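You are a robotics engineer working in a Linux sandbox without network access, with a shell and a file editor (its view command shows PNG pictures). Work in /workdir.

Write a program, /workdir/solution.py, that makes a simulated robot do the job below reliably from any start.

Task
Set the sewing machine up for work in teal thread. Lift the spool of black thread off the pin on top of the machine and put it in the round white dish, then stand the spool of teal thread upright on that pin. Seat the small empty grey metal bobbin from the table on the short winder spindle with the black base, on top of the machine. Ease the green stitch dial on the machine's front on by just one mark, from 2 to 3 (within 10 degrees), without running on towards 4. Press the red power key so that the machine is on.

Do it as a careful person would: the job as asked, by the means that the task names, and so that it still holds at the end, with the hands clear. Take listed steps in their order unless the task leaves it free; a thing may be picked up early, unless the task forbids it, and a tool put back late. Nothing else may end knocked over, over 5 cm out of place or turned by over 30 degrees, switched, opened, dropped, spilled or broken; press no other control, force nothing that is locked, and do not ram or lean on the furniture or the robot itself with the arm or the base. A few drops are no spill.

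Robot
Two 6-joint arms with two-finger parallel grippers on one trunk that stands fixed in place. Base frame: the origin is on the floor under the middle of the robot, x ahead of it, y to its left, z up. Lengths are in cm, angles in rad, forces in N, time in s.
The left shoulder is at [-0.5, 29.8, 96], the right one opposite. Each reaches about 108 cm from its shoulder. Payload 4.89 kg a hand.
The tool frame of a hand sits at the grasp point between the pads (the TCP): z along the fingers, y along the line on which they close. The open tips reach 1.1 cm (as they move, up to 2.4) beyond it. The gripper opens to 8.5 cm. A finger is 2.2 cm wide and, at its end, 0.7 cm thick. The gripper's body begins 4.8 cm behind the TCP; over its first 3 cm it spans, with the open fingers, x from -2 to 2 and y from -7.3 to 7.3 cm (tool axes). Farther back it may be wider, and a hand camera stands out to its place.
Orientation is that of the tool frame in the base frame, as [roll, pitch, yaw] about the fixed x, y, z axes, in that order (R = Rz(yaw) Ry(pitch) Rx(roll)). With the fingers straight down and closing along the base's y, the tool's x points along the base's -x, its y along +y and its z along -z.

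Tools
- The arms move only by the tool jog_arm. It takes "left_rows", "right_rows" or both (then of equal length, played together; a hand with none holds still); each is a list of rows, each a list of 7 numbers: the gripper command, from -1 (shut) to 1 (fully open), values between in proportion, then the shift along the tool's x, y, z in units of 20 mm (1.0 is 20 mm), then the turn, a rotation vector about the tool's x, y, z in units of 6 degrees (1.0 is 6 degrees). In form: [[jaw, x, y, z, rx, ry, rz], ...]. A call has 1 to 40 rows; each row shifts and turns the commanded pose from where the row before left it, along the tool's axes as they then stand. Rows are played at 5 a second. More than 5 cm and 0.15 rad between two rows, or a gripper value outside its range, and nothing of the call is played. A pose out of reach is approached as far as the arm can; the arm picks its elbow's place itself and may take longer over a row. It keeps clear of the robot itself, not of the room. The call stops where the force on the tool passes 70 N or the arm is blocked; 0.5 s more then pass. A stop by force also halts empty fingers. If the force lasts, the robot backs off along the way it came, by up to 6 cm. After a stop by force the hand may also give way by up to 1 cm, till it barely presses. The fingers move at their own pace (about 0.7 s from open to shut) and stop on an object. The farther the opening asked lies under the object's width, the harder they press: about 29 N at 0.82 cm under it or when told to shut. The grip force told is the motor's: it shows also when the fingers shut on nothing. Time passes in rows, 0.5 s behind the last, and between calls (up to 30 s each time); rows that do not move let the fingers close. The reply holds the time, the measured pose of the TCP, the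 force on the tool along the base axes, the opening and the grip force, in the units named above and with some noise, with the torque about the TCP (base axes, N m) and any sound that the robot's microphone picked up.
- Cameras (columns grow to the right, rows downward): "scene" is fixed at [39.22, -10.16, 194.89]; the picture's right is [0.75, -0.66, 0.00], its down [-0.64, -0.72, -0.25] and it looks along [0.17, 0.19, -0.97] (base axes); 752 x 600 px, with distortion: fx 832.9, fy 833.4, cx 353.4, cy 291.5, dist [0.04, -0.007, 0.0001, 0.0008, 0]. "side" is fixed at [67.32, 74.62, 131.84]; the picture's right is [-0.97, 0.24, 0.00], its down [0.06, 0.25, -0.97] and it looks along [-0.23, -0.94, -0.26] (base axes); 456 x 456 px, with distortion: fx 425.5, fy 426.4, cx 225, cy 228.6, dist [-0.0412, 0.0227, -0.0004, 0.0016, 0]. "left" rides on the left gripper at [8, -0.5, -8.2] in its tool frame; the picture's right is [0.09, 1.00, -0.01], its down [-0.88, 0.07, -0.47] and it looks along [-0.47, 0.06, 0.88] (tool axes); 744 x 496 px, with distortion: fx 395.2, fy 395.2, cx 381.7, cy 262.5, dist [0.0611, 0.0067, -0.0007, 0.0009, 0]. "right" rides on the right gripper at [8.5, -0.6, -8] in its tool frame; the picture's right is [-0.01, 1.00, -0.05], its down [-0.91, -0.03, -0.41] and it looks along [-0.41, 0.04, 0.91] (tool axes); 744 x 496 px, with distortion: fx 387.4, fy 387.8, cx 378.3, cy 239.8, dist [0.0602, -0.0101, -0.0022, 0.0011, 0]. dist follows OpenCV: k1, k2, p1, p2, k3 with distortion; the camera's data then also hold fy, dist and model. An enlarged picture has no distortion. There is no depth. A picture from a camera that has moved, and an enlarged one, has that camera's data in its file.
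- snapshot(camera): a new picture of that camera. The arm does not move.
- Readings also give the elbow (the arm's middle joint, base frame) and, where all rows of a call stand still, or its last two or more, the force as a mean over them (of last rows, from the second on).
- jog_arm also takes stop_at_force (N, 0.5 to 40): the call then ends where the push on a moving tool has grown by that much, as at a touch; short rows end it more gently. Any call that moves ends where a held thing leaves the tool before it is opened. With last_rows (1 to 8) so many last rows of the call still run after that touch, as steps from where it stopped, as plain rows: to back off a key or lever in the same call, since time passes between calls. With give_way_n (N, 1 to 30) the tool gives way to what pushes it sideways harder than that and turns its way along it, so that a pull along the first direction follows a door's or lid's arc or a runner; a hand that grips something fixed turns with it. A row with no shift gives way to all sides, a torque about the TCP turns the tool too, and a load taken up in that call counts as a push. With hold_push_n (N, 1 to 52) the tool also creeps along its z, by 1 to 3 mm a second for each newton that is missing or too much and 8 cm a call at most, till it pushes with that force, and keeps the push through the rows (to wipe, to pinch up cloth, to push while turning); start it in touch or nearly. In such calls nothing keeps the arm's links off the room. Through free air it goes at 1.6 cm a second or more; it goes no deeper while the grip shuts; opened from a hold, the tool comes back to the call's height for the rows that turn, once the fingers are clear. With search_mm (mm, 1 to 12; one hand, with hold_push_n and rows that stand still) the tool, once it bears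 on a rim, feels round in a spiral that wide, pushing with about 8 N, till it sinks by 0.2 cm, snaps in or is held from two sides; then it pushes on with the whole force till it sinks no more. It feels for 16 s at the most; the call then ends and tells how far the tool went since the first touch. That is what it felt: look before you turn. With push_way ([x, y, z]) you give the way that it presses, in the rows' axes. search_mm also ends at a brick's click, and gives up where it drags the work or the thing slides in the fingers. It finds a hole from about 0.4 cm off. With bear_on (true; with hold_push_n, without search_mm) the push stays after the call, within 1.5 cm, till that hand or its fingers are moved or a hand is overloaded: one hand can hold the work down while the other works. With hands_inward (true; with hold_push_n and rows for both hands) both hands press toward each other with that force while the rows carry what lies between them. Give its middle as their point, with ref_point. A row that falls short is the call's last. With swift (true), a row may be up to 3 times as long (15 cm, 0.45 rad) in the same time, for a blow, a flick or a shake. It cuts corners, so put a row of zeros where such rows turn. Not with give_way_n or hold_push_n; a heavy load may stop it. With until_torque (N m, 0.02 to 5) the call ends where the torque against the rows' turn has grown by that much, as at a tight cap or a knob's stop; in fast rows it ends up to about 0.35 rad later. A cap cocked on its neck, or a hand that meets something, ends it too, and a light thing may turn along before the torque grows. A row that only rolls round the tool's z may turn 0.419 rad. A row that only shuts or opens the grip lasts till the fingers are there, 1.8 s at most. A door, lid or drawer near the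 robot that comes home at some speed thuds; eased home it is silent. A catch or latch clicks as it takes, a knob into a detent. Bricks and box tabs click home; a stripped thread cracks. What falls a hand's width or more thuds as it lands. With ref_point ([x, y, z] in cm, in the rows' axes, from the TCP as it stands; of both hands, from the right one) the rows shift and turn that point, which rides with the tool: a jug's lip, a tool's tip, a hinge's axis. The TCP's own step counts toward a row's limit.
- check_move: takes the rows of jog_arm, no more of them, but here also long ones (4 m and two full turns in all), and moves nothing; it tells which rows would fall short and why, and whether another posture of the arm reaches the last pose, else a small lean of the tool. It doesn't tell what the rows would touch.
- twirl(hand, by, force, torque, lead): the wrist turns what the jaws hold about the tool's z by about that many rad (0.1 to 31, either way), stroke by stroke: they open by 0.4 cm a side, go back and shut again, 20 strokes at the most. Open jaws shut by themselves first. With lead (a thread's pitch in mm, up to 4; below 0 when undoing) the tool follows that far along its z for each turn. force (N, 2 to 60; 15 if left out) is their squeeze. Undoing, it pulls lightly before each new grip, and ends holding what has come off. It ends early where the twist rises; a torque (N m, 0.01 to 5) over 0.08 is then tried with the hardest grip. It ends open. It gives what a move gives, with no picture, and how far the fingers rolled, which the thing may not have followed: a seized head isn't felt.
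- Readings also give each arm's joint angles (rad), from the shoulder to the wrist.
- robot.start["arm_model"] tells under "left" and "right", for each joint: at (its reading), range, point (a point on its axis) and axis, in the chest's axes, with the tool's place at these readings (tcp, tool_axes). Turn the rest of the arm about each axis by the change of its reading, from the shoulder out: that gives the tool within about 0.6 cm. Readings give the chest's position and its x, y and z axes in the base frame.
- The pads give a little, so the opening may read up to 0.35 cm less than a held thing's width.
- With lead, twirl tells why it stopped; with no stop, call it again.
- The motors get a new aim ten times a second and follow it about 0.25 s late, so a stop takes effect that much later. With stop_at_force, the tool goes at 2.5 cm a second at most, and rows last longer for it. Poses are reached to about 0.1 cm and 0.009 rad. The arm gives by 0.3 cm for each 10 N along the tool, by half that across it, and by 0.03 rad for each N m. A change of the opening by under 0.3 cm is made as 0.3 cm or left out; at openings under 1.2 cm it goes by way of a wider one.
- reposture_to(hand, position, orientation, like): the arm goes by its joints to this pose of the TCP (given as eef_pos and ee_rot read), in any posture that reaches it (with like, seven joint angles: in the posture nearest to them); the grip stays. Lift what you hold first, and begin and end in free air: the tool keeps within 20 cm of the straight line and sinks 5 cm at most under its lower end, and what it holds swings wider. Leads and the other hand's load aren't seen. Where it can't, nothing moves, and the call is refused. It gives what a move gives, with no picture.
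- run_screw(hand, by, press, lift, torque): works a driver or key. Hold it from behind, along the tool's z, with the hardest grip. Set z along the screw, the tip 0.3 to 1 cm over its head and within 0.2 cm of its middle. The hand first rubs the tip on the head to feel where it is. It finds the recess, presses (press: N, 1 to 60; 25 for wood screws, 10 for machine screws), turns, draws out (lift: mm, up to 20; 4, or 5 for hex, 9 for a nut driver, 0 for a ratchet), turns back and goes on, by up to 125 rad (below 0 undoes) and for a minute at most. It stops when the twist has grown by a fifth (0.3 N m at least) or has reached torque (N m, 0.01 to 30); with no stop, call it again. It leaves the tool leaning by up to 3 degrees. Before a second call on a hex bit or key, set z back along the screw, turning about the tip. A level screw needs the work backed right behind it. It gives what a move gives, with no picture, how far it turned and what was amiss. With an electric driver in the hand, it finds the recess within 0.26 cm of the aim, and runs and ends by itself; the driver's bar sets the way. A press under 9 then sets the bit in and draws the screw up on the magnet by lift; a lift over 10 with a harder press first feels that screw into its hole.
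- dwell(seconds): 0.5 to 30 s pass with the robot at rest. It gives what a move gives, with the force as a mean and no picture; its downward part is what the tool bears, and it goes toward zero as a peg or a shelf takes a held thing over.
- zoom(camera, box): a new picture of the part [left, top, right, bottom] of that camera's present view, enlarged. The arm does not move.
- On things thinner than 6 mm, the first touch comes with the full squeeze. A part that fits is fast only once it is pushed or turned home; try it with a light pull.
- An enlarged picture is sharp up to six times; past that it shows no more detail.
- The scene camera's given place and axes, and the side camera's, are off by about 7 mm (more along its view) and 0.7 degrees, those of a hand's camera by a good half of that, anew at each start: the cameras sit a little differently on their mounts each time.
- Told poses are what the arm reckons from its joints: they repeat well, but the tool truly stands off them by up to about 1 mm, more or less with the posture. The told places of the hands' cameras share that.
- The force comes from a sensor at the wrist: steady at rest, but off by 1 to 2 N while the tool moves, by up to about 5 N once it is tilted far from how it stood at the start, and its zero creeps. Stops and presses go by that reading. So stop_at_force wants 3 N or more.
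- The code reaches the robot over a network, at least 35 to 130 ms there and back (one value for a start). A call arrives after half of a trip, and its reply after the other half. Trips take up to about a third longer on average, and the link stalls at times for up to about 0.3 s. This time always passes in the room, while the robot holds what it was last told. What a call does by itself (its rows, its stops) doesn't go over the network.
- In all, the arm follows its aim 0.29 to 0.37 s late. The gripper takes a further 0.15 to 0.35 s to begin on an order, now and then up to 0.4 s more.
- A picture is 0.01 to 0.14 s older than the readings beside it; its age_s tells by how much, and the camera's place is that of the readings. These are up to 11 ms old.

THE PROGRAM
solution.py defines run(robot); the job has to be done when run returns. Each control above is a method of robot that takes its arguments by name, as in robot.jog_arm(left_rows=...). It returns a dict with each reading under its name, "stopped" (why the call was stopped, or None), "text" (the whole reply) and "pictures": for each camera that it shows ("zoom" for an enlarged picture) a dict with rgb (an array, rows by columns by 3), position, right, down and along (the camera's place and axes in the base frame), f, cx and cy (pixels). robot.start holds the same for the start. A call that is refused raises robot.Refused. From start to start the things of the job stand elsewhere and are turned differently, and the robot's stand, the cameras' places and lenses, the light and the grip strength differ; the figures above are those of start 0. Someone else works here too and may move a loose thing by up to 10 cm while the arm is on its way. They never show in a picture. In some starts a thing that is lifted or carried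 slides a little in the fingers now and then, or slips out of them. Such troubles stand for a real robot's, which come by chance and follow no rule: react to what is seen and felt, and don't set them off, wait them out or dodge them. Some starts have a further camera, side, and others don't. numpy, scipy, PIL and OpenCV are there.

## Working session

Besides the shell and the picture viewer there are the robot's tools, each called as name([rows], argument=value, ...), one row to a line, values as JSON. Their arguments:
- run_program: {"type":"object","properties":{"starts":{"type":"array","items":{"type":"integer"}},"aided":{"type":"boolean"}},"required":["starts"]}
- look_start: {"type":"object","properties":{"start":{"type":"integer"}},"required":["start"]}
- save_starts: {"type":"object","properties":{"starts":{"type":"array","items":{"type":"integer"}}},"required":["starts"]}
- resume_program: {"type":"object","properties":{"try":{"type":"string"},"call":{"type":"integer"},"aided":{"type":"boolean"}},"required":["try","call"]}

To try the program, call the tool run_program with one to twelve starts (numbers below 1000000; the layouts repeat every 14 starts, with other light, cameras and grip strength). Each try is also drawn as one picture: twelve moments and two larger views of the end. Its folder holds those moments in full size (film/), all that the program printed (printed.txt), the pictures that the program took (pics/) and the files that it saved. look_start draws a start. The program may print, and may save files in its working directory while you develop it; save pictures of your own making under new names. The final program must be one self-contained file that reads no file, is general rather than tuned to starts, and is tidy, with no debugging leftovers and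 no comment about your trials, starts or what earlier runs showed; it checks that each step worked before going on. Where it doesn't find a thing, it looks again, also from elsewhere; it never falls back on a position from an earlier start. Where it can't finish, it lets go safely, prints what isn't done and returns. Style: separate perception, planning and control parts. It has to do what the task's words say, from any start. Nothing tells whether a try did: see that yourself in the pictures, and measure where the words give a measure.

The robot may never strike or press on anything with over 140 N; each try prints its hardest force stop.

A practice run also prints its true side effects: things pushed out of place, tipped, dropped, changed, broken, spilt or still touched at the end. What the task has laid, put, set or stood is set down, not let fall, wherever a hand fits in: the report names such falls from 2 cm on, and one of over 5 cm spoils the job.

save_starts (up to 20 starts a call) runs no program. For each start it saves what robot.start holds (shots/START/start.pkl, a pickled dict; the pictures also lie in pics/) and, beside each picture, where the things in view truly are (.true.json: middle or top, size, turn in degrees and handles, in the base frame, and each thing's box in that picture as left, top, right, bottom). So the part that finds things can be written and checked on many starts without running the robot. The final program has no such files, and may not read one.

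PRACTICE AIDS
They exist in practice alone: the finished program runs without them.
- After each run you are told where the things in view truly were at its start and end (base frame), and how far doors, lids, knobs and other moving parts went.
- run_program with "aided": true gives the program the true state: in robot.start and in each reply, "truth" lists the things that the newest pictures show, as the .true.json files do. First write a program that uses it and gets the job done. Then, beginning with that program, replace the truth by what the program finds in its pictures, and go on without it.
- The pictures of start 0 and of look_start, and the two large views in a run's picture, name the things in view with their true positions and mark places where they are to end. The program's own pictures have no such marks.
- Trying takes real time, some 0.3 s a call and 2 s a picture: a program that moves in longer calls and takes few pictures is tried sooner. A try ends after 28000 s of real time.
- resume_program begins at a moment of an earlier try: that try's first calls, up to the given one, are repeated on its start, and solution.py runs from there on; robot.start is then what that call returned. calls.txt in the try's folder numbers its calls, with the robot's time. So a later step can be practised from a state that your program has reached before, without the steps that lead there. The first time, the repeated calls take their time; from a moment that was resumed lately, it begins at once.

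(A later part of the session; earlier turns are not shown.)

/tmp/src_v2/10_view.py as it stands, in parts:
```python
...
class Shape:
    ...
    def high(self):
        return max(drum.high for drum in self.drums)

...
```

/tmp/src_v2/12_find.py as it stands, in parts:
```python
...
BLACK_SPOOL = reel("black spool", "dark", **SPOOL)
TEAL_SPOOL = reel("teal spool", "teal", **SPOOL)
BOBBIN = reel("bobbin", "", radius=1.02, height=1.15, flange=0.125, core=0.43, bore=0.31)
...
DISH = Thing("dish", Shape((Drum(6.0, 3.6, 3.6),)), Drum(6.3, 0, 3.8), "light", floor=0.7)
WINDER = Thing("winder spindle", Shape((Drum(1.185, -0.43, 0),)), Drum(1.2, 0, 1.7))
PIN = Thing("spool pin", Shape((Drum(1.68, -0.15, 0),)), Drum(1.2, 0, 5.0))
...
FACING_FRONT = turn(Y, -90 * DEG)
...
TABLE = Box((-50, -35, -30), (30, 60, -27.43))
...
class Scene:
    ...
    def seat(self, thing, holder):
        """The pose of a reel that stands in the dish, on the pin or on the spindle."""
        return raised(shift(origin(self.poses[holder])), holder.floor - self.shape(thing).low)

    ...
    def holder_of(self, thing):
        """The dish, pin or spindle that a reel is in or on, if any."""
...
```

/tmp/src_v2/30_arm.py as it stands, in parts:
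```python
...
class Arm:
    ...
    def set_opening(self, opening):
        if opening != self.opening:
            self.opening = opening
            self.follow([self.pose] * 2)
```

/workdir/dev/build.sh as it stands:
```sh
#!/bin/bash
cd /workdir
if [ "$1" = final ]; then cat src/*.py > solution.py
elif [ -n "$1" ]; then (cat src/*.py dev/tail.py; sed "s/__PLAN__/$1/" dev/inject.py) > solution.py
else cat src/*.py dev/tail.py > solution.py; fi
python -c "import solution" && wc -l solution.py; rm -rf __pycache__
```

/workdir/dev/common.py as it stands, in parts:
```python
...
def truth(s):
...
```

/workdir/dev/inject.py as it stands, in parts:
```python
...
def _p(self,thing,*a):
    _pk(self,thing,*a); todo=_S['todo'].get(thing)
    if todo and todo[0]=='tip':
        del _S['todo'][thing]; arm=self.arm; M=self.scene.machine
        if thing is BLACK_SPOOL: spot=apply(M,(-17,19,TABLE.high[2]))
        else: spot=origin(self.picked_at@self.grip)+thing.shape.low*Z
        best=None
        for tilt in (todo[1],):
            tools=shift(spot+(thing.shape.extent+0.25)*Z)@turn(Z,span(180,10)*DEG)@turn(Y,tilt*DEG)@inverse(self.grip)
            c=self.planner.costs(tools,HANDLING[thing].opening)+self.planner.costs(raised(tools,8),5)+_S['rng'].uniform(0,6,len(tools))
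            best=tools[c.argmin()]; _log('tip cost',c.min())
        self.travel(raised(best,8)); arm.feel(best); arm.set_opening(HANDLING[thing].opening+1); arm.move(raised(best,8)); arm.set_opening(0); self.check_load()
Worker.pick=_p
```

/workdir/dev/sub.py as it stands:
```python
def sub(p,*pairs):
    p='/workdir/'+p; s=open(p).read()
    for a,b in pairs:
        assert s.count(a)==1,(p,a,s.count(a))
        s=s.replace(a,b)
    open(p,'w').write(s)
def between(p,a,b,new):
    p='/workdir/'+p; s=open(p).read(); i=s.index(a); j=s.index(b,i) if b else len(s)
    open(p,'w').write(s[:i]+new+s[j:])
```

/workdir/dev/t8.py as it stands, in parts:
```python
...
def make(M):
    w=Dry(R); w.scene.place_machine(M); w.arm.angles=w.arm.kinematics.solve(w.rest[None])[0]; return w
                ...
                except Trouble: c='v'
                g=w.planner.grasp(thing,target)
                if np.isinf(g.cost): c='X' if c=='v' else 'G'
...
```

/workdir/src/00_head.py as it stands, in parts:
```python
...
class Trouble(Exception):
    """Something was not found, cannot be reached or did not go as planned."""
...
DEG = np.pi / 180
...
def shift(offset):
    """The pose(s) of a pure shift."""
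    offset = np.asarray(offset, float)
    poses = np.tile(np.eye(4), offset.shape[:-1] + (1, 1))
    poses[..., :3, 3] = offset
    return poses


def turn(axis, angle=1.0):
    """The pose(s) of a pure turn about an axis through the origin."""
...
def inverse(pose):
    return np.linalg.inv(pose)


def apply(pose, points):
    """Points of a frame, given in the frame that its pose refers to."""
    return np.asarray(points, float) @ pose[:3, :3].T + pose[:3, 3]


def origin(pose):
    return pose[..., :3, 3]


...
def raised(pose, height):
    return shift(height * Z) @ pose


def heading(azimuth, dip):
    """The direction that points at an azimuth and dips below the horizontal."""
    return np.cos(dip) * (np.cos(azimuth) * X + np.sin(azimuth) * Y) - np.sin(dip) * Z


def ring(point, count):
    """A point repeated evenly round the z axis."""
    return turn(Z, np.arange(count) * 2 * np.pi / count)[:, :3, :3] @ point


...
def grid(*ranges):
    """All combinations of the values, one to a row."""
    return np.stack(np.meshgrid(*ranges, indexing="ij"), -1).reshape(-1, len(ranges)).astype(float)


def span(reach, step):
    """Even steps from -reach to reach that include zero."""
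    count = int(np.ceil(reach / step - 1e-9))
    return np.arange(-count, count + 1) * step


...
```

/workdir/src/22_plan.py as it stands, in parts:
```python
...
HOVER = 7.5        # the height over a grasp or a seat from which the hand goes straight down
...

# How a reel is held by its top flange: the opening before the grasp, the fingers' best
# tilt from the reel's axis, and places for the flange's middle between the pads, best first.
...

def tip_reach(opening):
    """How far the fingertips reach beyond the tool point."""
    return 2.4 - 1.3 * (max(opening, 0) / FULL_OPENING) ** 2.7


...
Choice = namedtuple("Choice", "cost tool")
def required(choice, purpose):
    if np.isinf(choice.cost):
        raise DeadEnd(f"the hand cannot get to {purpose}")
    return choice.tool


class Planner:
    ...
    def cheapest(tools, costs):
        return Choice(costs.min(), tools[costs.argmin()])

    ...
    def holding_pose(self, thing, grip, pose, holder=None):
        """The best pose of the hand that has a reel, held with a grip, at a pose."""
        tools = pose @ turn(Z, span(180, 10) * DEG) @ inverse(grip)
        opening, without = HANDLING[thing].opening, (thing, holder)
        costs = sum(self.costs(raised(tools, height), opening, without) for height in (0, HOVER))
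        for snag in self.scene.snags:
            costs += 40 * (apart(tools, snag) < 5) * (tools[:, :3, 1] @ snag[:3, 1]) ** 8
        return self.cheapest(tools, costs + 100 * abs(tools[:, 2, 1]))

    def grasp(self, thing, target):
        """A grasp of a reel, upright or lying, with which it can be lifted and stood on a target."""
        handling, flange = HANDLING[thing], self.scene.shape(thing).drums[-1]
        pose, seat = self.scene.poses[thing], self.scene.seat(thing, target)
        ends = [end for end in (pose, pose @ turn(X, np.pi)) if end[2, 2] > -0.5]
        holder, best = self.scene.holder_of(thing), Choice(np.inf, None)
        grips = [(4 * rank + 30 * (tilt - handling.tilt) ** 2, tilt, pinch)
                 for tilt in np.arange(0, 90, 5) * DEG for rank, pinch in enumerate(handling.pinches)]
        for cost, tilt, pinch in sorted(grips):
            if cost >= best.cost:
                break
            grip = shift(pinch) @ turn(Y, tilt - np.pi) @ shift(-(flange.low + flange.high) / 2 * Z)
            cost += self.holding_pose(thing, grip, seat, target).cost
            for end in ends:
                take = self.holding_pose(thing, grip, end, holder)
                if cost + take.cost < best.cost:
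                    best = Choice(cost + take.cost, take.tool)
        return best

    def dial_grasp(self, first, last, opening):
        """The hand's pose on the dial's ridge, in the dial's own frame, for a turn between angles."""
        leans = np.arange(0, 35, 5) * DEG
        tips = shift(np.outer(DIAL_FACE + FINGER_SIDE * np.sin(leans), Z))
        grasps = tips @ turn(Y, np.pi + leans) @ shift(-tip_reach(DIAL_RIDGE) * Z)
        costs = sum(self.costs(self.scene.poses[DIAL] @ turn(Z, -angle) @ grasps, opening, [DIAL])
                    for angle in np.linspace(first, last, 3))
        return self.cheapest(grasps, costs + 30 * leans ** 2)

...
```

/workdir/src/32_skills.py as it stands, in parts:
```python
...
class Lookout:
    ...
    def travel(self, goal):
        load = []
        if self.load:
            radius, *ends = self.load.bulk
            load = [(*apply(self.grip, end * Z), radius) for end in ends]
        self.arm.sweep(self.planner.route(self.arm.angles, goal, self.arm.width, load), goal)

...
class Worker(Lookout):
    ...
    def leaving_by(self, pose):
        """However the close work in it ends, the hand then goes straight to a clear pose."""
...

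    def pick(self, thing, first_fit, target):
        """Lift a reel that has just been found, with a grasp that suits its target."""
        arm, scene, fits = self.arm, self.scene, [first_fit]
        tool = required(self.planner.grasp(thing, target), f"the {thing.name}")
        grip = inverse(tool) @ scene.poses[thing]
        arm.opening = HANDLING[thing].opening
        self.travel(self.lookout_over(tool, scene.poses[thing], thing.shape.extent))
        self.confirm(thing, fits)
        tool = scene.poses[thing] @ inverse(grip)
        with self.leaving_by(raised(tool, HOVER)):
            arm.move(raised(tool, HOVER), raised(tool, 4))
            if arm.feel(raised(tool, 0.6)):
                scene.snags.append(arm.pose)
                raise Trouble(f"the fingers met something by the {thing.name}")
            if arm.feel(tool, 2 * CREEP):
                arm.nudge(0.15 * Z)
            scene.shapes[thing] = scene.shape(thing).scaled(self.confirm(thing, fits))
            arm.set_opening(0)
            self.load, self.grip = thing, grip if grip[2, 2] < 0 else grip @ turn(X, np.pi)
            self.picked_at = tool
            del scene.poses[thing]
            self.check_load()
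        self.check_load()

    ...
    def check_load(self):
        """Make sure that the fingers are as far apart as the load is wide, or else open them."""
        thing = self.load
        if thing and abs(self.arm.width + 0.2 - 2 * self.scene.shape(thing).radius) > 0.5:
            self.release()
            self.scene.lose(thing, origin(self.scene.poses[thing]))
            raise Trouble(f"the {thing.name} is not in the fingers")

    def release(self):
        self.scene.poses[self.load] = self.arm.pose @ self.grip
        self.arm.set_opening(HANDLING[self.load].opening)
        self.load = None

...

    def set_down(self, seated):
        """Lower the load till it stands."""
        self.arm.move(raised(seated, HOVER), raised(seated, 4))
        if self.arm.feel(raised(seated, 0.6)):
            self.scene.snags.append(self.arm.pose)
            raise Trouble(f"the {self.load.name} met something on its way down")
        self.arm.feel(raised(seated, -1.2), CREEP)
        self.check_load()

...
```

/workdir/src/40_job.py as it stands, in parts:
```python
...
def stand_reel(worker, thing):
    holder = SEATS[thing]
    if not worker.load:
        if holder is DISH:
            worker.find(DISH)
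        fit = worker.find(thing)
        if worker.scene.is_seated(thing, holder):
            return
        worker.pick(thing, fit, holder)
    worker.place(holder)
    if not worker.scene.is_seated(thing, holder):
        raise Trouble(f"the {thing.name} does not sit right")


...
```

run_program(starts=[2,8,9,13])

```text
start 2: the program ran to its end; ended at 136 s after 68 calls; force stops 0; side effects: none; picture: runs/014_start2/film.png
truly, at the start (base frame, cm): spool of thread middle [76.7, 7.5, 109.8], turned -92.0 degrees; sorting dish top [48.4, -0.5, 80.4], turned -44.0 degrees; spool of thread middle [59.0, -16.6, 82.2], turned -80.0 degrees; spool pin top [76.7, 7.5, 107.3], turned -92.0 degrees; empty bobbin middle [42.0, 14.1, 80.3], turned -33.0 degrees; bobbin winder spindle top [74.0, -0.4, 107.1], turned -92.0 degrees; stitch length dial middle [67.0, -0.5, 100.5], turned to -30.0 degrees (shut -90.0, open 90.0); sewing machine power key middle [67.3, -3.6, 91.9], slid to -0.0 (shut 0.0, open 0.3); bobbin winder middle [74.0, -0.4, 107.1], slid to 0.0 (shut 0.0, open 1.2); handwheel middle [74.1, -8.2, 101.2], turned to -0.0 degrees (shut 0.0, open 360.0)
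truly, at the end (base frame, cm): spool of thread middle [64.4, 17.4, 81.2], turned 178.0 degrees; sorting dish top [48.4, -0.5, 80.4], turned -44.0 degrees; spool of thread middle [59.0, -16.6, 82.2], turned -80.0 degrees; spool pin top [76.7, 7.5, 107.3], turned -92.0 degrees; empty bobbin middle [42.0, 14.1, 80.3], turned -33.0 degrees; bobbin winder spindle top [74.0, -0.4, 107.1], turned -92.0 degrees; stitch length dial middle [67.0, -0.5, 100.5], turned to -30.0 degrees (shut -90.0, open 90.0); sewing machine power key middle [67.3, -3.6, 91.9], slid to -0.0 (shut 0.0, open 0.3)
truly, parts that move: stitch length dial turns from -90 (shut) to 90 (open) degrees: -30 at the start, -30 to -30 on the way, -30 at the end; sewing machine power key slides from 0 (shut) to 3 (open) mm: -0 at the start, -0 to -0 on the way, -0 at the end; bobbin winder slides from 0 (shut) to 12 (open) mm: 0 at the start, 0 to 0 on the way, 0 at the end; handwheel turns from 0 (shut) to 360 (open) degrees: -0 at the start, -0 to -0 on the way, -0 at the end; take-up lever slides from 0 (shut) to 50 (open) mm: 0.1 at the start, 0.1 to 0.1 on the way, 0.1 at the end; reverse key slides from 0 (shut) to 3 (open) mm: -0 at the start, -0 to -0 on the way, -0 at the end; sew key slides from 0 (shut) to 3 (open) mm: -0 at the start, -0 to -0 on the way, -0 at the end; presser foot lever turns from 0 (shut) to 50 (open) degrees: -0 at the start, -0 to -0 on the way, -0 at the end
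INJECT {'black spool': ('tip', 65), 'teal spool': ('tip', 65), 'bobbin': ('bias', 0.3)}
Trying again: the black spool is not in the fingers.
Trying again: the hand cannot get to the black spool.
Trying again: the hand cannot get to the black spool.
Giving up: the hand cannot get to the black spool. Not done: put the black spool in the dish; stand the teal spool on the pin; seat the bobbin on the winder; turn the stitch dial to 3; switch the machine on; look the work over.
calls 68 time 135.6 cpu 29

start 8: the program ran to its end; ended at 379 s after 233 calls; force stops 0; side effects: none; picture: runs/014_start8/film.png
truly, at the start (base frame, cm): spool of thread middle [70.2, 19.0, 110.7], turned -83.0 degrees; sorting dish top [40.6, 6.4, 81.3], turned 64.0 degrees; spool of thread middle [51.7, -5.0, 83.1], turned -176.0 degrees; spool pin top [70.2, 19.0, 108.2], turned -83.0 degrees; empty bobbin middle [49.5, 18.0, 81.2], turned -105.0 degrees; bobbin winder spindle top [68.6, 10.8, 108.0], turned -83.0 degrees; stitch length dial middle [61.7, 9.7, 101.4], turned to -30.0 degrees (shut -90.0, open 90.0); sewing machine power key middle [62.5, 6.7, 92.8], slid to -0.0 (shut 0.0, open 0.3); take-up lever middle [61.8, 33.8, 106.2], slid to 0.01 (shut 0.0, open 5.0); bobbin winder middle [68.6, 10.8, 108.0], slid to 0.0 (shut 0.0, open 1.2); presser foot lever middle [68.0, 28.8, 95.1], turned to -0.0 degrees (shut 0.0, open 50.0); sewing machine middle [67.1, 23.7, 96.9], turned -83.0 degrees; bobbin cover middle [60.9, 35.0, 87.7], slid to 0.0 (shut 0.0, open 3.8); presser foot middle [66.7, 35.7, 90.0], slid to -0.0 (shut 0.0, open 1.3)
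truly, at the end (base frame, cm): spool of thread middle [40.0, 5.8, 83.8], turned 31.0 degrees; sorting dish top [40.6, 6.4, 81.3], turned 64.0 degrees; spool of thread middle [70.1, 19.1, 110.7], turned 105.0 degrees; spool pin top [70.2, 19.0, 108.2], turned -83.0 degrees; empty bobbin middle [68.6, 10.7, 108.6], turned -79.0 degrees; bobbin winder spindle top [68.7, 10.8, 108.0], turned -83.0 degrees; stitch length dial middle [61.7, 9.7, 101.4], turned to 29.8 degrees (shut -90.0, open 90.0); sewing machine power key middle [62.5, 6.7, 92.8], slid to -0.0 (shut 0.0, open 0.3); take-up lever middle [61.8, 33.8, 106.2], slid to 0.01 (shut 0.0, open 5.0)
truly, parts that move: stitch length dial turns from -90 (shut) to 90 (open) degrees: -30 at the start, -31 to 29.8 on the way, 29.8 at the end; sewing machine power key slides from 0 (shut) to 3 (open) mm: -0 at the start, -0 to 2.5 on the way, -0 at the end; take-up lever slides from 0 (shut) to 50 (open) mm: 0.1 at the start, 0.1 to 0.1 on the way, 0.1 at the end; bobbin winder slides from 0 (shut) to 12 (open) mm: 0 at the start, 0 to 0.1 on the way, 0.1 at the end; presser foot lever turns from 0 (shut) to 50 (open) degrees: -0 at the start, -0 to -0 on the way, -0 at the end; bobbin cover slides from 0 (shut) to 38 (open) mm: 0 at the start, 0 to 0 on the way, 0 at the end; presser foot slides from 0 (shut) to 13 (open) mm: -0 at the start, -0 to -0 on the way, -0 at the end; handwheel turns from 0 (shut) to 360 (open) degrees: -0 at the start, -0 to -0 on the way, -0 at the end
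INJECT {'black spool': ('tip', 65), 'teal spool': ('tip', 65), 'bobbin': ('bias', 0.3)}
Trying again: the black spool is not in the fingers.
Trying again: the teal spool is not in the fingers.
Trying again: the bobbin caught on the winder spindle.
Trying again: the bobbin caught on the winder spindle.
Trying again: the bobbin caught on the winder spindle.
The machine is set up and on.
calls 233 time 378.6 cpu 36

start 9: the program ran to its end; ended at 127 s after 65 calls; force stops 0; side effects: none; picture: runs/014_start9/film.png
truly, at the start (base frame, cm): spool of thread middle [78.0, 7.2, 111.1], turned -92.0 degrees; sorting dish top [56.1, 1.6, 81.7], turned -60.0 degrees; spool of thread middle [63.4, -13.2, 83.5], turned 171.0 degrees; spool pin top [78.0, 7.2, 108.6], turned -92.0 degrees; empty bobbin middle [47.1, 14.0, 81.6], turned -119.0 degrees; bobbin winder spindle top [75.3, -0.7, 108.4], turned -92.0 degrees; stitch length dial middle [68.3, -0.7, 101.8], turned to -30.0 degrees (shut -90.0, open 90.0); sewing machine power key middle [68.5, -3.8, 93.2], slid to -0.0 (shut 0.0, open 0.3); take-up lever middle [72.0, 23.0, 106.6], slid to 0.01 (shut 0.0, open 5.0)
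truly, at the end (base frame, cm): spool of thread middle [61.6, 18.0, 82.5], turned -7.0 degrees; sorting dish top [56.1, 1.6, 81.7], turned -60.0 degrees; spool of thread middle [63.4, -13.2, 83.5], turned 171.0 degrees; spool pin top [78.0, 7.2, 108.6], turned -92.0 degrees; empty bobbin middle [47.1, 14.0, 81.6], turned -119.0 degrees; bobbin winder spindle top [75.3, -0.7, 108.4], turned -92.0 degrees; stitch length dial middle [68.3, -0.7, 101.8], turned to -30.0 degrees (shut -90.0, open 90.0); sewing machine power key middle [68.5, -3.8, 93.2], slid to -0.0 (shut 0.0, open 0.3)
truly, parts that move: stitch length dial turns from -90 (shut) to 90 (open) degrees: -30 at the start, -30 to -30 on the way, -30 at the end; sewing machine power key slides from 0 (shut) to 3 (open) mm: -0 at the start, -0 to -0 on the way, -0 at the end; take-up lever slides from 0 (shut) to 50 (open) mm: 0.1 at the start, 0.1 to 0.1 on the way, 0.1 at the end; bobbin winder slides from 0 (shut) to 12 (open) mm: 0 at the start, 0 to 0 on the way, 0 at the end; handwheel turns from 0 (shut) to 360 (open) degrees: -0 at the start, -0 to -0 on the way, -0 at the end; reverse key slides from 0 (shut) to 3 (open) mm: -0 at the start, -0 to -0 on the way, -0 at the end; sew key slides from 0 (shut) to 3 (open) mm: -0 at the start, -0 to -0 on the way, -0 at the end; presser foot lever turns from 0 (shut) to 50 (open) degrees: -0 at the start, -0 to -0 on the way, -0 at the end
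INJECT {'black spool': ('tip', 65), 'teal spool': ('tip', 65), 'bobbin': ('bias', 0.3)}
Trying again: the black spool is not in the fingers.
Trying again: the hand cannot get to the black spool.
Trying again: the hand cannot get to the black spool.
Giving up: the hand cannot get to the black spool. Not done: put the black spool in the dish; stand the teal spool on the pin; seat the bobbin on the winder; turn the stitch dial to 3; switch the machine on; look the work over.
calls 65 time 126.5 cpu 27

start 13: the program ran to its end; ended at 396 s after 241 calls; force stops 0; side effects: none; picture: runs/014_start13/film.png
truly, at the start (base frame, cm): spool of thread middle [72.4, 7.6, 109.6], turned -95.0 degrees; sorting dish top [47.5, -0.9, 80.2], turned -17.0 degrees; spool of thread middle [55.3, -14.0, 82.0], turned 100.0 degrees; spool pin top [72.4, 7.6, 107.1], turned -95.0 degrees; empty bobbin middle [40.1, 14.2, 80.1], turned -136.0 degrees; bobbin winder spindle top [69.3, -0.2, 107.0], turned -95.0 degrees; stitch length dial middle [62.3, 0.2, 100.3], turned to -30.0 degrees (shut -90.0, open 90.0); sewing machine power key middle [62.4, -3.0, 91.7], slid to -0.0 (shut 0.0, open 0.3); take-up lever middle [67.2, 23.7, 105.1], slid to 0.01 (shut 0.0, open 5.0); bobbin winder middle [69.3, -0.2, 107.0], slid to 0.0 (shut 0.0, open 1.2); handwheel middle [69.0, -7.9, 101.0], turned to -0.0 degrees (shut 0.0, open 360.0)
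truly, at the end (base frame, cm): spool of thread middle [47.4, -1.0, 82.7], turned -135.0 degrees; sorting dish top [47.5, -0.9, 80.2], turned -17.0 degrees; spool of thread middle [72.3, 7.5, 109.6], turned 120.0 degrees; spool pin top [72.4, 7.6, 107.1], turned -95.0 degrees; empty bobbin middle [69.3, -0.3, 107.5], turned -156.0 degrees; bobbin winder spindle top [69.3, -0.2, 107.0], turned -95.0 degrees; stitch length dial middle [62.3, 0.2, 100.3], turned to 30.4 degrees (shut -90.0, open 90.0); sewing machine power key middle [62.4, -3.0, 91.7], slid to -0.0 (shut 0.0, open 0.3)
truly, parts that move: stitch length dial turns from -90 (shut) to 90 (open) degrees: -30 at the start, -30 to 30.4 on the way, 30.4 at the end; sewing machine power key slides from 0 (shut) to 3 (open) mm: -0 at the start, -0 to 2.6 on the way, -0 at the end; take-up lever slides from 0 (shut) to 50 (open) mm: 0.1 at the start, 0.1 to 0.1 on the way, 0.1 at the end; bobbin winder slides from 0 (shut) to 12 (open) mm: 0 at the start, 0 to 0.2 on the way, 0 at the end; handwheel turns from 0 (shut) to 360 (open) degrees: -0 at the start, -0 to -0 on the way, 0 at the end; reverse key slides from 0 (shut) to 3 (open) mm: -0 at the start, -0 to -0 on the way, -0 at the end; sew key slides from 0 (shut) to 3 (open) mm: -0 at the start, -0 to -0 on the way, -0 at the end; needle bar slides from 0 (shut) to 24 (open) mm: 0.2 at the start, 0.2 to 0.2 on the way, 0.2 at the end
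INJECT {'black spool': ('tip', 65), 'teal spool': ('tip', 65), 'bobbin': ('bias', 0.3)}
Trying again: the black spool is not in the fingers.
Trying again: the teal spool is not in the fingers.
Trying again: the bobbin caught on the winder spindle.
Trying again: the bobbin caught on the winder spindle.
Trying again: the bobbin caught on the winder spindle.
Trying again: the bobbin caught on the winder spindle.
The machine is set up and on.
calls 241 time 395.8 cpu 34
```

```bash
cd /workdir/dev && cat > e1.py <<'EOF'
from sub import *
between('src/22_plan.py',"# How a reel is held by its top flange",'def tip_reach','''# How a reel is held by its top flange: the fingers' play before the grasp, their best
# tilt from the reel's axis, and places for the flange's middle between the pads, best first.
Handling = namedtuple("Handling", "play tilt pinches")
SPOOL_HANDLING = Handling(1.9, 30 * DEG, ((-0.2, 0, 1.0), (-0.2, 0, 1.6)))
HANDLING = {BLACK_SPOOL: SPOOL_HANDLING, TEAL_SPOOL: SPOOL_HANDLING,
            BOBBIN: Handling(1.55, 15 * DEG, ((0.2, 0, 1.75), (0.4, 0, 1.85), (-0.3, 0, 2.05)))}


def thickness(shape, grip):
    """How wide a reel is between the fingers: from end to end, or across its flange."""
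    return 2 * (shape.high if abs(grip[1, 2]) > 0.7 else shape.radius)


def opening_for(thing, grip):
    return thickness(thing.shape, grip) + HANDLING[thing].play


''')
sub('src/22_plan.py',
 ('opening, without = HANDLING[thing].opening, (thing, holder)','opening, without = opening_for(thing, grip), (thing, holder)'),
 ('''    def grasp(self, thing, target):
''','''    def grasp(self, thing, pose, target):
'''),
 ('''        pose, seat = self.scene.poses[thing], self.scene.seat(thing, target)
''','''        holder, seat = self.scene.holder_of(thing), self.scene.seat(thing, target)
'''),
 ('''        holder, best = self.scene.holder_of(thing), Choice(np.inf, None)
''',''),
 ('''        for cost, tilt, pinch in sorted(grips):
''','''        best = Choice(np.inf, None)
        for cost, tilt, pinch in sorted(grips):
'''),
 ('''    def dial_grasp(''','''    def shunt(self, thing, target):
        """For a reel that lies awkwardly: a grasp by its ends, and a move to where it can be had."""
        pose, shape = self.scene.poses[thing], self.scene.shape(thing)
        pinch = shift((tip_reach(2 * shape.high) - shape.radius + 0.6) * Z)
        grips = pinch @ turn(X, np.array((-90, 90)) * DEG)
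        takes = (self.holding_pose(thing, grip, pose, self.scene.holder_of(thing)) for grip in grips)
        tool = required(min(takes, key=lambda take: take.cost), f"the {thing.name}")
        turns = turn(Z, span(50, 50) * DEG) @ shift(-origin(pose))
        moves = np.vstack([shift(origin(pose) + offset) @ turns for offset in ring(10 * X, 8)])
        costs = self.costs(moves @ tool, opening_for(thing, grips[0]), [thing])
        for index in np.flatnonzero(np.isfinite(costs)):
            costs[index] += self.grasp(thing, moves[index] @ pose, target).cost
        return tool, required(self.cheapest(moves, costs), "an open spot")

    def dial_grasp('''))
sub('src/32_skills.py',
 ('''    def pick(self, thing, first_fit, target):
        """Lift a reel that has just been found, with a grasp that suits its target."""
        arm, scene, fits = self.arm, self.scene, [first_fit]
        tool = required(self.planner.grasp(thing, target), f"the {thing.name}")
        grip = inverse(tool) @ scene.poses[thing]
        arm.opening = HANDLING[thing].opening
''','''    def fetch(self, thing, fit, target):
        """Lift a reel that has just been found, with a grasp that suits its target."""
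        choice = self.planner.grasp(thing, fit.pose, target)
        if np.isinf(choice.cost):
            tool, move = self.planner.shunt(thing, target)
            self.pick(thing, fit, tool)
            self.lay_down(move @ self.picked_at)
            raise Trouble(f"the {thing.name} had to be laid in the open first")
        self.pick(thing, fit, choice.tool)

    def pick(self, thing, first_fit, tool):
        """Go to a grasp, correcting it by two more looks on the way, shut the fingers and lift."""
        arm, scene, fits = self.arm, self.scene, [first_fit]
        grip = inverse(tool) @ scene.poses[thing]
        arm.opening = opening_for(thing, grip)
'''),
 ('abs(self.arm.width + 0.2 - 2 * self.scene.shape(thing).radius) > 0.5','abs(self.arm.width + 0.2 - thickness(self.scene.shape(thing), self.grip)) > 0.5'),
 ('self.arm.set_opening(HANDLING[self.load].opening)','self.arm.set_opening(opening_for(self.load, self.grip))'),
 ('''    def set_down(self, seated):''','''    def lay_down(self, tool):
        """Take the load to a pose of the hand over a level top, and leave it there."""
        self.travel(raised(tool, HOVER))
        with self.leaving_by(raised(tool, HOVER)):
            self.set_down(tool)
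            self.release()

    def set_down(self, seated):'''))
sub('src/40_job.py',('worker.pick(thing, fit, holder)','worker.fetch(thing, fit, holder)'))
sub('dev/inject.py',('c=self.planner.costs(tools,HANDLING[thing].opening)','c=self.planner.costs(tools,opening_for(thing,self.grip))'),('arm.set_opening(HANDLING[thing].opening+1)','arm.set_opening(opening_for(thing,self.grip)+1)'))
sub('dev/t8.py',('w.planner.grasp(thing,target)','w.planner.grasp(thing,w.scene.poses[thing],target)'))
EOF
python e1.py; rm e1.py; cat > t10.py <<'EOF'
from t8 import *
t=truth(12); w=make(t['machine']); sc=w.scene; pl=w.planner; M=sc.machine
sc.poses[DISH]=shift(t['dish']); D=apply(inverse(M),t['dish'])
for thing,target in ((TEAL_SPOOL,PIN),(BLACK_SPOOL,DISH),(BOBBIN,WINDER)):
    r=thing.shape.radius
    cases=[((-8.65-r,y),90) for y in (-5,3,10,18,28)]+[((x,-6.65-r),0) for x in (-5,0,5)]+[(D[:2]+(6.0+r)*heading(a*DEG,0)[:2],a+90) for a in range(0,360,45)]+[(D[:2],a) for a in (0,45,90,135)]
    line=''; t0=time.process_time()
    for xy,az in cases:
        sc.poses[thing]=pose=M@shift((*xy,TABLE.high[2]+r+(0.7 if xy is D[:2] or np.allclose(xy,D[:2]) else 0)))@turn(Z,az*DEG)@FACING_FRONT
        g=pl.grasp(thing,pose,target)
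        if np.isfinite(g.cost): line+=' direct'; continue
        try: tool,move=pl.shunt(thing,target); line+=' sh%d'%np.degrees(np.arccos(-tool[2,2]))
        except Trouble as e: line+=' NO('+str(e)[-5:]+')'
    del sc.poses[thing]
    print(thing.name,line,'%.1f s each'%((time.process_time()-t0)/len(cases)))
EOF
OMP_NUM_THREADS=1 timeout 570 python t10.py
```

```text
teal spool  sh19 NO(spool) sh29 sh29 sh29 sh40 sh40 sh40 sh19 sh10 sh30 sh19 sh29 sh29 sh19 sh10 direct direct direct direct 3.8 s each
black spool  sh19 NO(spool) sh29 sh29 sh29 sh40 sh40 sh40 sh19 sh10 sh30 sh19 sh29 sh29 sh19 sh10 direct direct direct direct 3.8 s each
bobbin  NO(obbin) NO(obbin) NO(obbin) NO(obbin) NO(obbin) NO(obbin) NO(obbin) NO(obbin) NO(obbin) NO(obbin) NO(obbin) NO(obbin) NO(obbin) NO(obbin) NO(obbin) NO(obbin) direct direct direct direct 1.1 s each
```

```bash
cd /workdir/dev && cat > e1.py <<'EOF'
from sub import *
sub('src/22_plan.py',
 ('''        pinch = shift((tip_reach(2 * shape.high) - shape.radius + 0.6) * Z)
        grips = pinch @ turn(X, np.array((-90, 90)) * DEG)
''','''        depth = tip_reach(2 * shape.high) - shape.radius + 0.7
        grips = [shift((x, 0, depth)) @ turn(X, angle) for x, angle in grid((-0.4, 0.4), (-90 * DEG, 90 * DEG))]
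'''))
EOF
python e1.py; rm e1.py; OMP_NUM_THREADS=1 timeout 570 python t10.py
```

```text
teal spool  sh19 NO(spool) sh19 sh29 sh29 sh40 sh40 sh40 sh19 sh19 sh30 sh19 sh19 sh29 sh19 sh19 direct direct direct direct 3.8 s each
black spool  sh19 NO(spool) sh19 sh29 sh29 sh40 sh40 sh40 sh19 sh19 sh30 sh19 sh19 sh29 sh19 sh19 direct direct direct direct 3.9 s each
bobbin  sh19 NO(obbin) sh19 sh19 sh19 sh60 sh60 sh60 NO(obbin) sh0 sh20 sh19 sh19 sh19 sh19 sh10 direct direct direct direct 7.5 s each
```

```bash
cd /workdir/dev && ./build.sh "{'black spool':[('tip',65)],'teal spool':[('tip',65)],'bobbin':[('tip',80)]}"
```

```text
1766 solution.py
```

run_program(starts=[2,9,5])

```text
start 2: the program ran to its end; ended at 384 s after 207 calls; force stops 0; side effects: none; picture: runs/015_start2/film.png
truly, at the start (base frame, cm): spool of thread middle [76.7, 7.5, 109.8], turned -92.0 degrees; sorting dish top [48.4, -0.5, 80.4], turned -44.0 degrees; spool of thread middle [59.0, -16.6, 82.2], turned -80.0 degrees; spool pin top [76.7, 7.5, 107.3], turned -92.0 degrees; empty bobbin middle [42.0, 14.1, 80.3], turned -33.0 degrees; bobbin winder spindle top [74.0, -0.4, 107.1], turned -92.0 degrees; stitch length dial middle [67.0, -0.5, 100.5], turned to -30.0 degrees (shut -90.0, open 90.0); sewing machine power key middle [67.3, -3.6, 91.9], slid to -0.0 (shut 0.0, open 0.3); bobbin winder middle [74.0, -0.4, 107.1], slid to 0.0 (shut 0.0, open 1.2); handwheel middle [74.1, -8.2, 101.2], turned to -0.0 degrees (shut 0.0, open 360.0)
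truly, at the end (base frame, cm): spool of thread middle [48.3, -0.5, 82.9], turned 153.0 degrees; sorting dish top [48.4, -0.5, 80.4], turned -44.0 degrees; spool of thread middle [76.6, 7.5, 109.8], turned -50.0 degrees; spool pin top [76.7, 7.5, 107.3], turned -91.0 degrees; empty bobbin middle [74.0, -0.5, 107.7], turned -45.0 degrees; bobbin winder spindle top [74.0, -0.4, 107.1], turned -91.0 degrees; stitch length dial middle [67.0, -0.5, 100.5], turned to 30.2 degrees (shut -90.0, open 90.0); sewing machine power key middle [67.3, -3.6, 91.9], slid to -0.0 (shut 0.0, open 0.3)
truly, parts that move: stitch length dial turns from -90 (shut) to 90 (open) degrees: -30 at the start, -30 to 30.2 on the way, 30.2 at the end; sewing machine power key slides from 0 (shut) to 3 (open) mm: -0 at the start, -0 to 2.3 on the way, -0 at the end; bobbin winder slides from 0 (shut) to 12 (open) mm: 0 at the start, 0 to 0 on the way, 0 at the end; handwheel turns from 0 (shut) to 360 (open) degrees: -0 at the start, -0 to -0 on the way, -0 at the end; take-up lever slides from 0 (shut) to 50 (open) mm: 0.1 at the start, 0.1 to 0.1 on the way, 0.1 at the end; reverse key slides from 0 (shut) to 3 (open) mm: -0 at the start, -0 to -0 on the way, -0 at the end; sew key slides from 0 (shut) to 3 (open) mm: -0 at the start, -0 to -0 on the way, -0 at the end; presser foot lever turns from 0 (shut) to 50 (open) degrees: -0 at the start, -0 to -0 on the way, -0 at the end
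INJECT {'black spool': ('tip', 65), 'teal spool': ('tip', 65), 'bobbin': ('tip', 80)}
Trying again: the black spool is not in the fingers.
Trying again: the black spool had to be laid in the open first.
Trying again: the teal spool is not in the fingers.
Trying again: a pose lies out of reach.
The machine is set up and on.
calls 207 time 384.4 cpu 48

start 9: the program ran to its end; ended at 345 s after 185 calls; force stops 0; side effects: bobbin empty tipped; picture: runs/015_start9/film.png
truly, at the start (base frame, cm): spool of thread middle [78.0, 7.2, 111.1], turned -92.0 degrees; sorting dish top [56.1, 1.6, 81.7], turned -60.0 degrees; spool of thread middle [63.4, -13.2, 83.5], turned 171.0 degrees; spool pin top [78.0, 7.2, 108.6], turned -92.0 degrees; empty bobbin middle [47.1, 14.0, 81.6], turned -119.0 degrees; bobbin winder spindle top [75.3, -0.7, 108.4], turned -92.0 degrees; stitch length dial middle [68.3, -0.7, 101.8], turned to -30.0 degrees (shut -90.0, open 90.0); sewing machine power key middle [68.5, -3.8, 93.2], slid to -0.0 (shut 0.0, open 0.3); take-up lever middle [72.0, 23.0, 106.6], slid to 0.01 (shut 0.0, open 5.0)
truly, at the end (base frame, cm): spool of thread middle [56.0, 1.4, 84.2], turned 166.0 degrees; sorting dish top [56.1, 1.6, 81.7], turned -60.0 degrees; spool of thread middle [78.0, 7.2, 111.1], turned -24.0 degrees; spool pin top [78.0, 7.2, 108.6], turned -92.0 degrees; empty bobbin middle [49.4, 0.9, 82.0], turned 102.0 degrees; bobbin winder spindle top [75.3, -0.7, 108.4], turned -92.0 degrees; stitch length dial middle [68.3, -0.7, 101.8], turned to -30.0 degrees (shut -90.0, open 90.0); sewing machine power key middle [68.5, -3.8, 93.2], slid to -0.0 (shut 0.0, open 0.3); calico test scrap middle [53.5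, 25.4, 81.0], its own corners [[46.2, 30.8, 81.3], [46.8, 20.0, 81.1], [60.6, 20.1, 81.0], [60.0, 31.0, 81.0]], 100% lying open; sorting dish middle [56.1, 1.6, 82.8], turned -60.0 degrees; sew key middle [68.7, 2.4, 93.2], slid to -0.0 (shut 0.0, open 0.3); bobbin cover middle [71.3, 24.4, 88.1], slid to 0.0 (shut 0.0, open 3.8); reverse key middle [68.6, -0.6, 93.2], slid to -0.0 (shut 0.0, open 0.3); felt dusting block middle [49.0, -14.5, 82.3], turned -4.0 degrees; top right chest drawer middle [65.1, 11.1, 66.6], slid to 0.0 (shut 0.0, open 43.3); sewing machine middle [75.7, 12.3, 97.3], turned -92.0 degrees
truly, parts that move: stitch length dial turns from -90 (shut) to 90 (open) degrees: -30 at the start, -30 to -30 on the way, -30 at the end; sewing machine power key slides from 0 (shut) to 3 (open) mm: -0 at the start, -0 to -0 on the way, -0 at the end; take-up lever slides from 0 (shut) to 50 (open) mm: 0.1 at the start, 0.1 to 0.1 on the way, 0.1 at the end; bobbin winder slides from 0 (shut) to 12 (open) mm: 0 at the start, 0 to 0 on the way, 0 at the end; handwheel turns from 0 (shut) to 360 (open) degrees: -0 at the start, -0 to -0 on the way, 0 at the end; reverse key slides from 0 (shut) to 3 (open) mm: -0 at the start, -0 to -0 on the way, -0 at the end; sew key slides from 0 (shut) to 3 (open) mm: -0 at the start, -0 to -0 on the way, -0 at the end; presser foot lever turns from 0 (shut) to 50 (open) degrees: -0 at the start, -0 to -0 on the way, -0 at the end
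INJECT {'black spool': ('tip', 65), 'teal spool': ('tip', 65), 'bobbin': ('tip', 80)}
Trying again: the black spool is not in the fingers.
Trying again: the black spool had to be laid in the open first.
Trying again: the teal spool is not in the fingers.
Trying again: the bobbin is not in the fingers.
Trying again: the arm was held up on its way.
Trying again: the arm was held up on its way.
Trying again: the arm was held up on its way.
Trying again: the arm was held up on its way.
Trying again: the arm was held up on its way.
Trying again: the arm was held up on its way.
Trying again: the arm was held up on its way.
Trying again: the arm was held up on its way.
Trying again: the arm was held up on its way.
Trying again: the arm was held up on its way.
Giving up: the arm was held up on its way. Not done: seat the bobbin on the winder; turn the stitch dial to 3; switch the machine on; look the work over.
calls 185 time 345.2 cpu 54

start 5: the program ran to its end; ended at 492 s after 237 calls; force stops 0; side effects: none; picture: runs/015_start5/film.png
truly, at the start (base frame, cm): spool of thread middle [75.6, 9.4, 109.8], turned -91.0 degrees; sorting dish top [46.4, 1.7, 80.4], turned 132.0 degrees; spool of thread middle [67.8, -16.7, 82.2], turned 73.0 degrees; spool pin top [75.6, 9.4, 107.3], turned -91.0 degrees; empty bobbin middle [43.9, 16.4, 80.3], turned -137.0 degrees; bobbin winder spindle top [72.9, 1.4, 107.1], turned -91.0 degrees; stitch length dial middle [66.0, 1.4, 100.5], turned to -30.0 degrees (shut -90.0, open 90.0); sewing machine power key middle [66.2, -1.7, 91.9], slid to -0.0 (shut 0.0, open 0.3); bobbin winder middle [72.9, 1.4, 107.1], slid to 0.0 (shut 0.0, open 1.2); handwheel middle [73.1, -6.3, 101.2], turned to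 -0.0 degrees (shut 0.0, open 360.0)
truly, at the end (base frame, cm): spool of thread middle [46.3, 1.6, 82.9], turned -75.0 degrees; sorting dish top [46.4, 1.7, 80.4], turned 132.0 degrees; spool of thread middle [75.6, 9.4, 109.8], turned 98.0 degrees; spool pin top [75.6, 9.4, 107.3], turned -91.0 degrees; empty bobbin middle [72.9, 1.4, 107.7], turned -153.0 degrees; bobbin winder spindle top [72.9, 1.4, 107.1], turned -91.0 degrees; stitch length dial middle [66.0, 1.4, 100.5], turned to 29.9 degrees (shut -90.0, open 90.0); sewing machine power key middle [66.2, -1.7, 91.9], slid to -0.0 (shut 0.0, open 0.3)
truly, parts that move: stitch length dial turns from -90 (shut) to 90 (open) degrees: -30 at the start, -30 to 29.9 on the way, 29.9 at the end; sewing machine power key slides from 0 (shut) to 3 (open) mm: -0 at the start, -0 to 2.3 on the way, -0 at the end; bobbin winder slides from 0 (shut) to 12 (open) mm: 0 at the start, 0 to 0.4 on the way, 0.1 at the end; handwheel turns from 0 (shut) to 360 (open) degrees: -0 at the start, -0 to -0 on the way, -0 at the end; take-up lever slides from 0 (shut) to 50 (open) mm: 0.1 at the start, 0.1 to 0.1 on the way, 0.1 at the end; reverse key slides from 0 (shut) to 3 (open) mm: -0 at the start, -0 to -0 on the way, -0 at the end; sew key slides from 0 (shut) to 3 (open) mm: -0 at the start, -0 to -0 on the way, -0 at the end; presser foot lever turns from 0 (shut) to 50 (open) degrees: -0 at the start, -0 to -0 on the way, -0 at the end
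INJECT {'black spool': ('tip', 65), 'teal spool': ('tip', 65), 'bobbin': ('tip', 80)}
Trying again: the black spool is not in the fingers.
Trying again: the black spool had to be laid in the open first.
Trying again: the arm was held up on its way.
Trying again: the arm was held up on its way.
Trying again: the arm was held up on its way.
Trying again: the arm was held up on its way.
Trying again: the arm was held up on its way.
Trying again: the teal spool is not in the fingers.
Trying again: a pose lies out of reach.
The machine is set up and on.
calls 237 time 491.5 cpu 65
```

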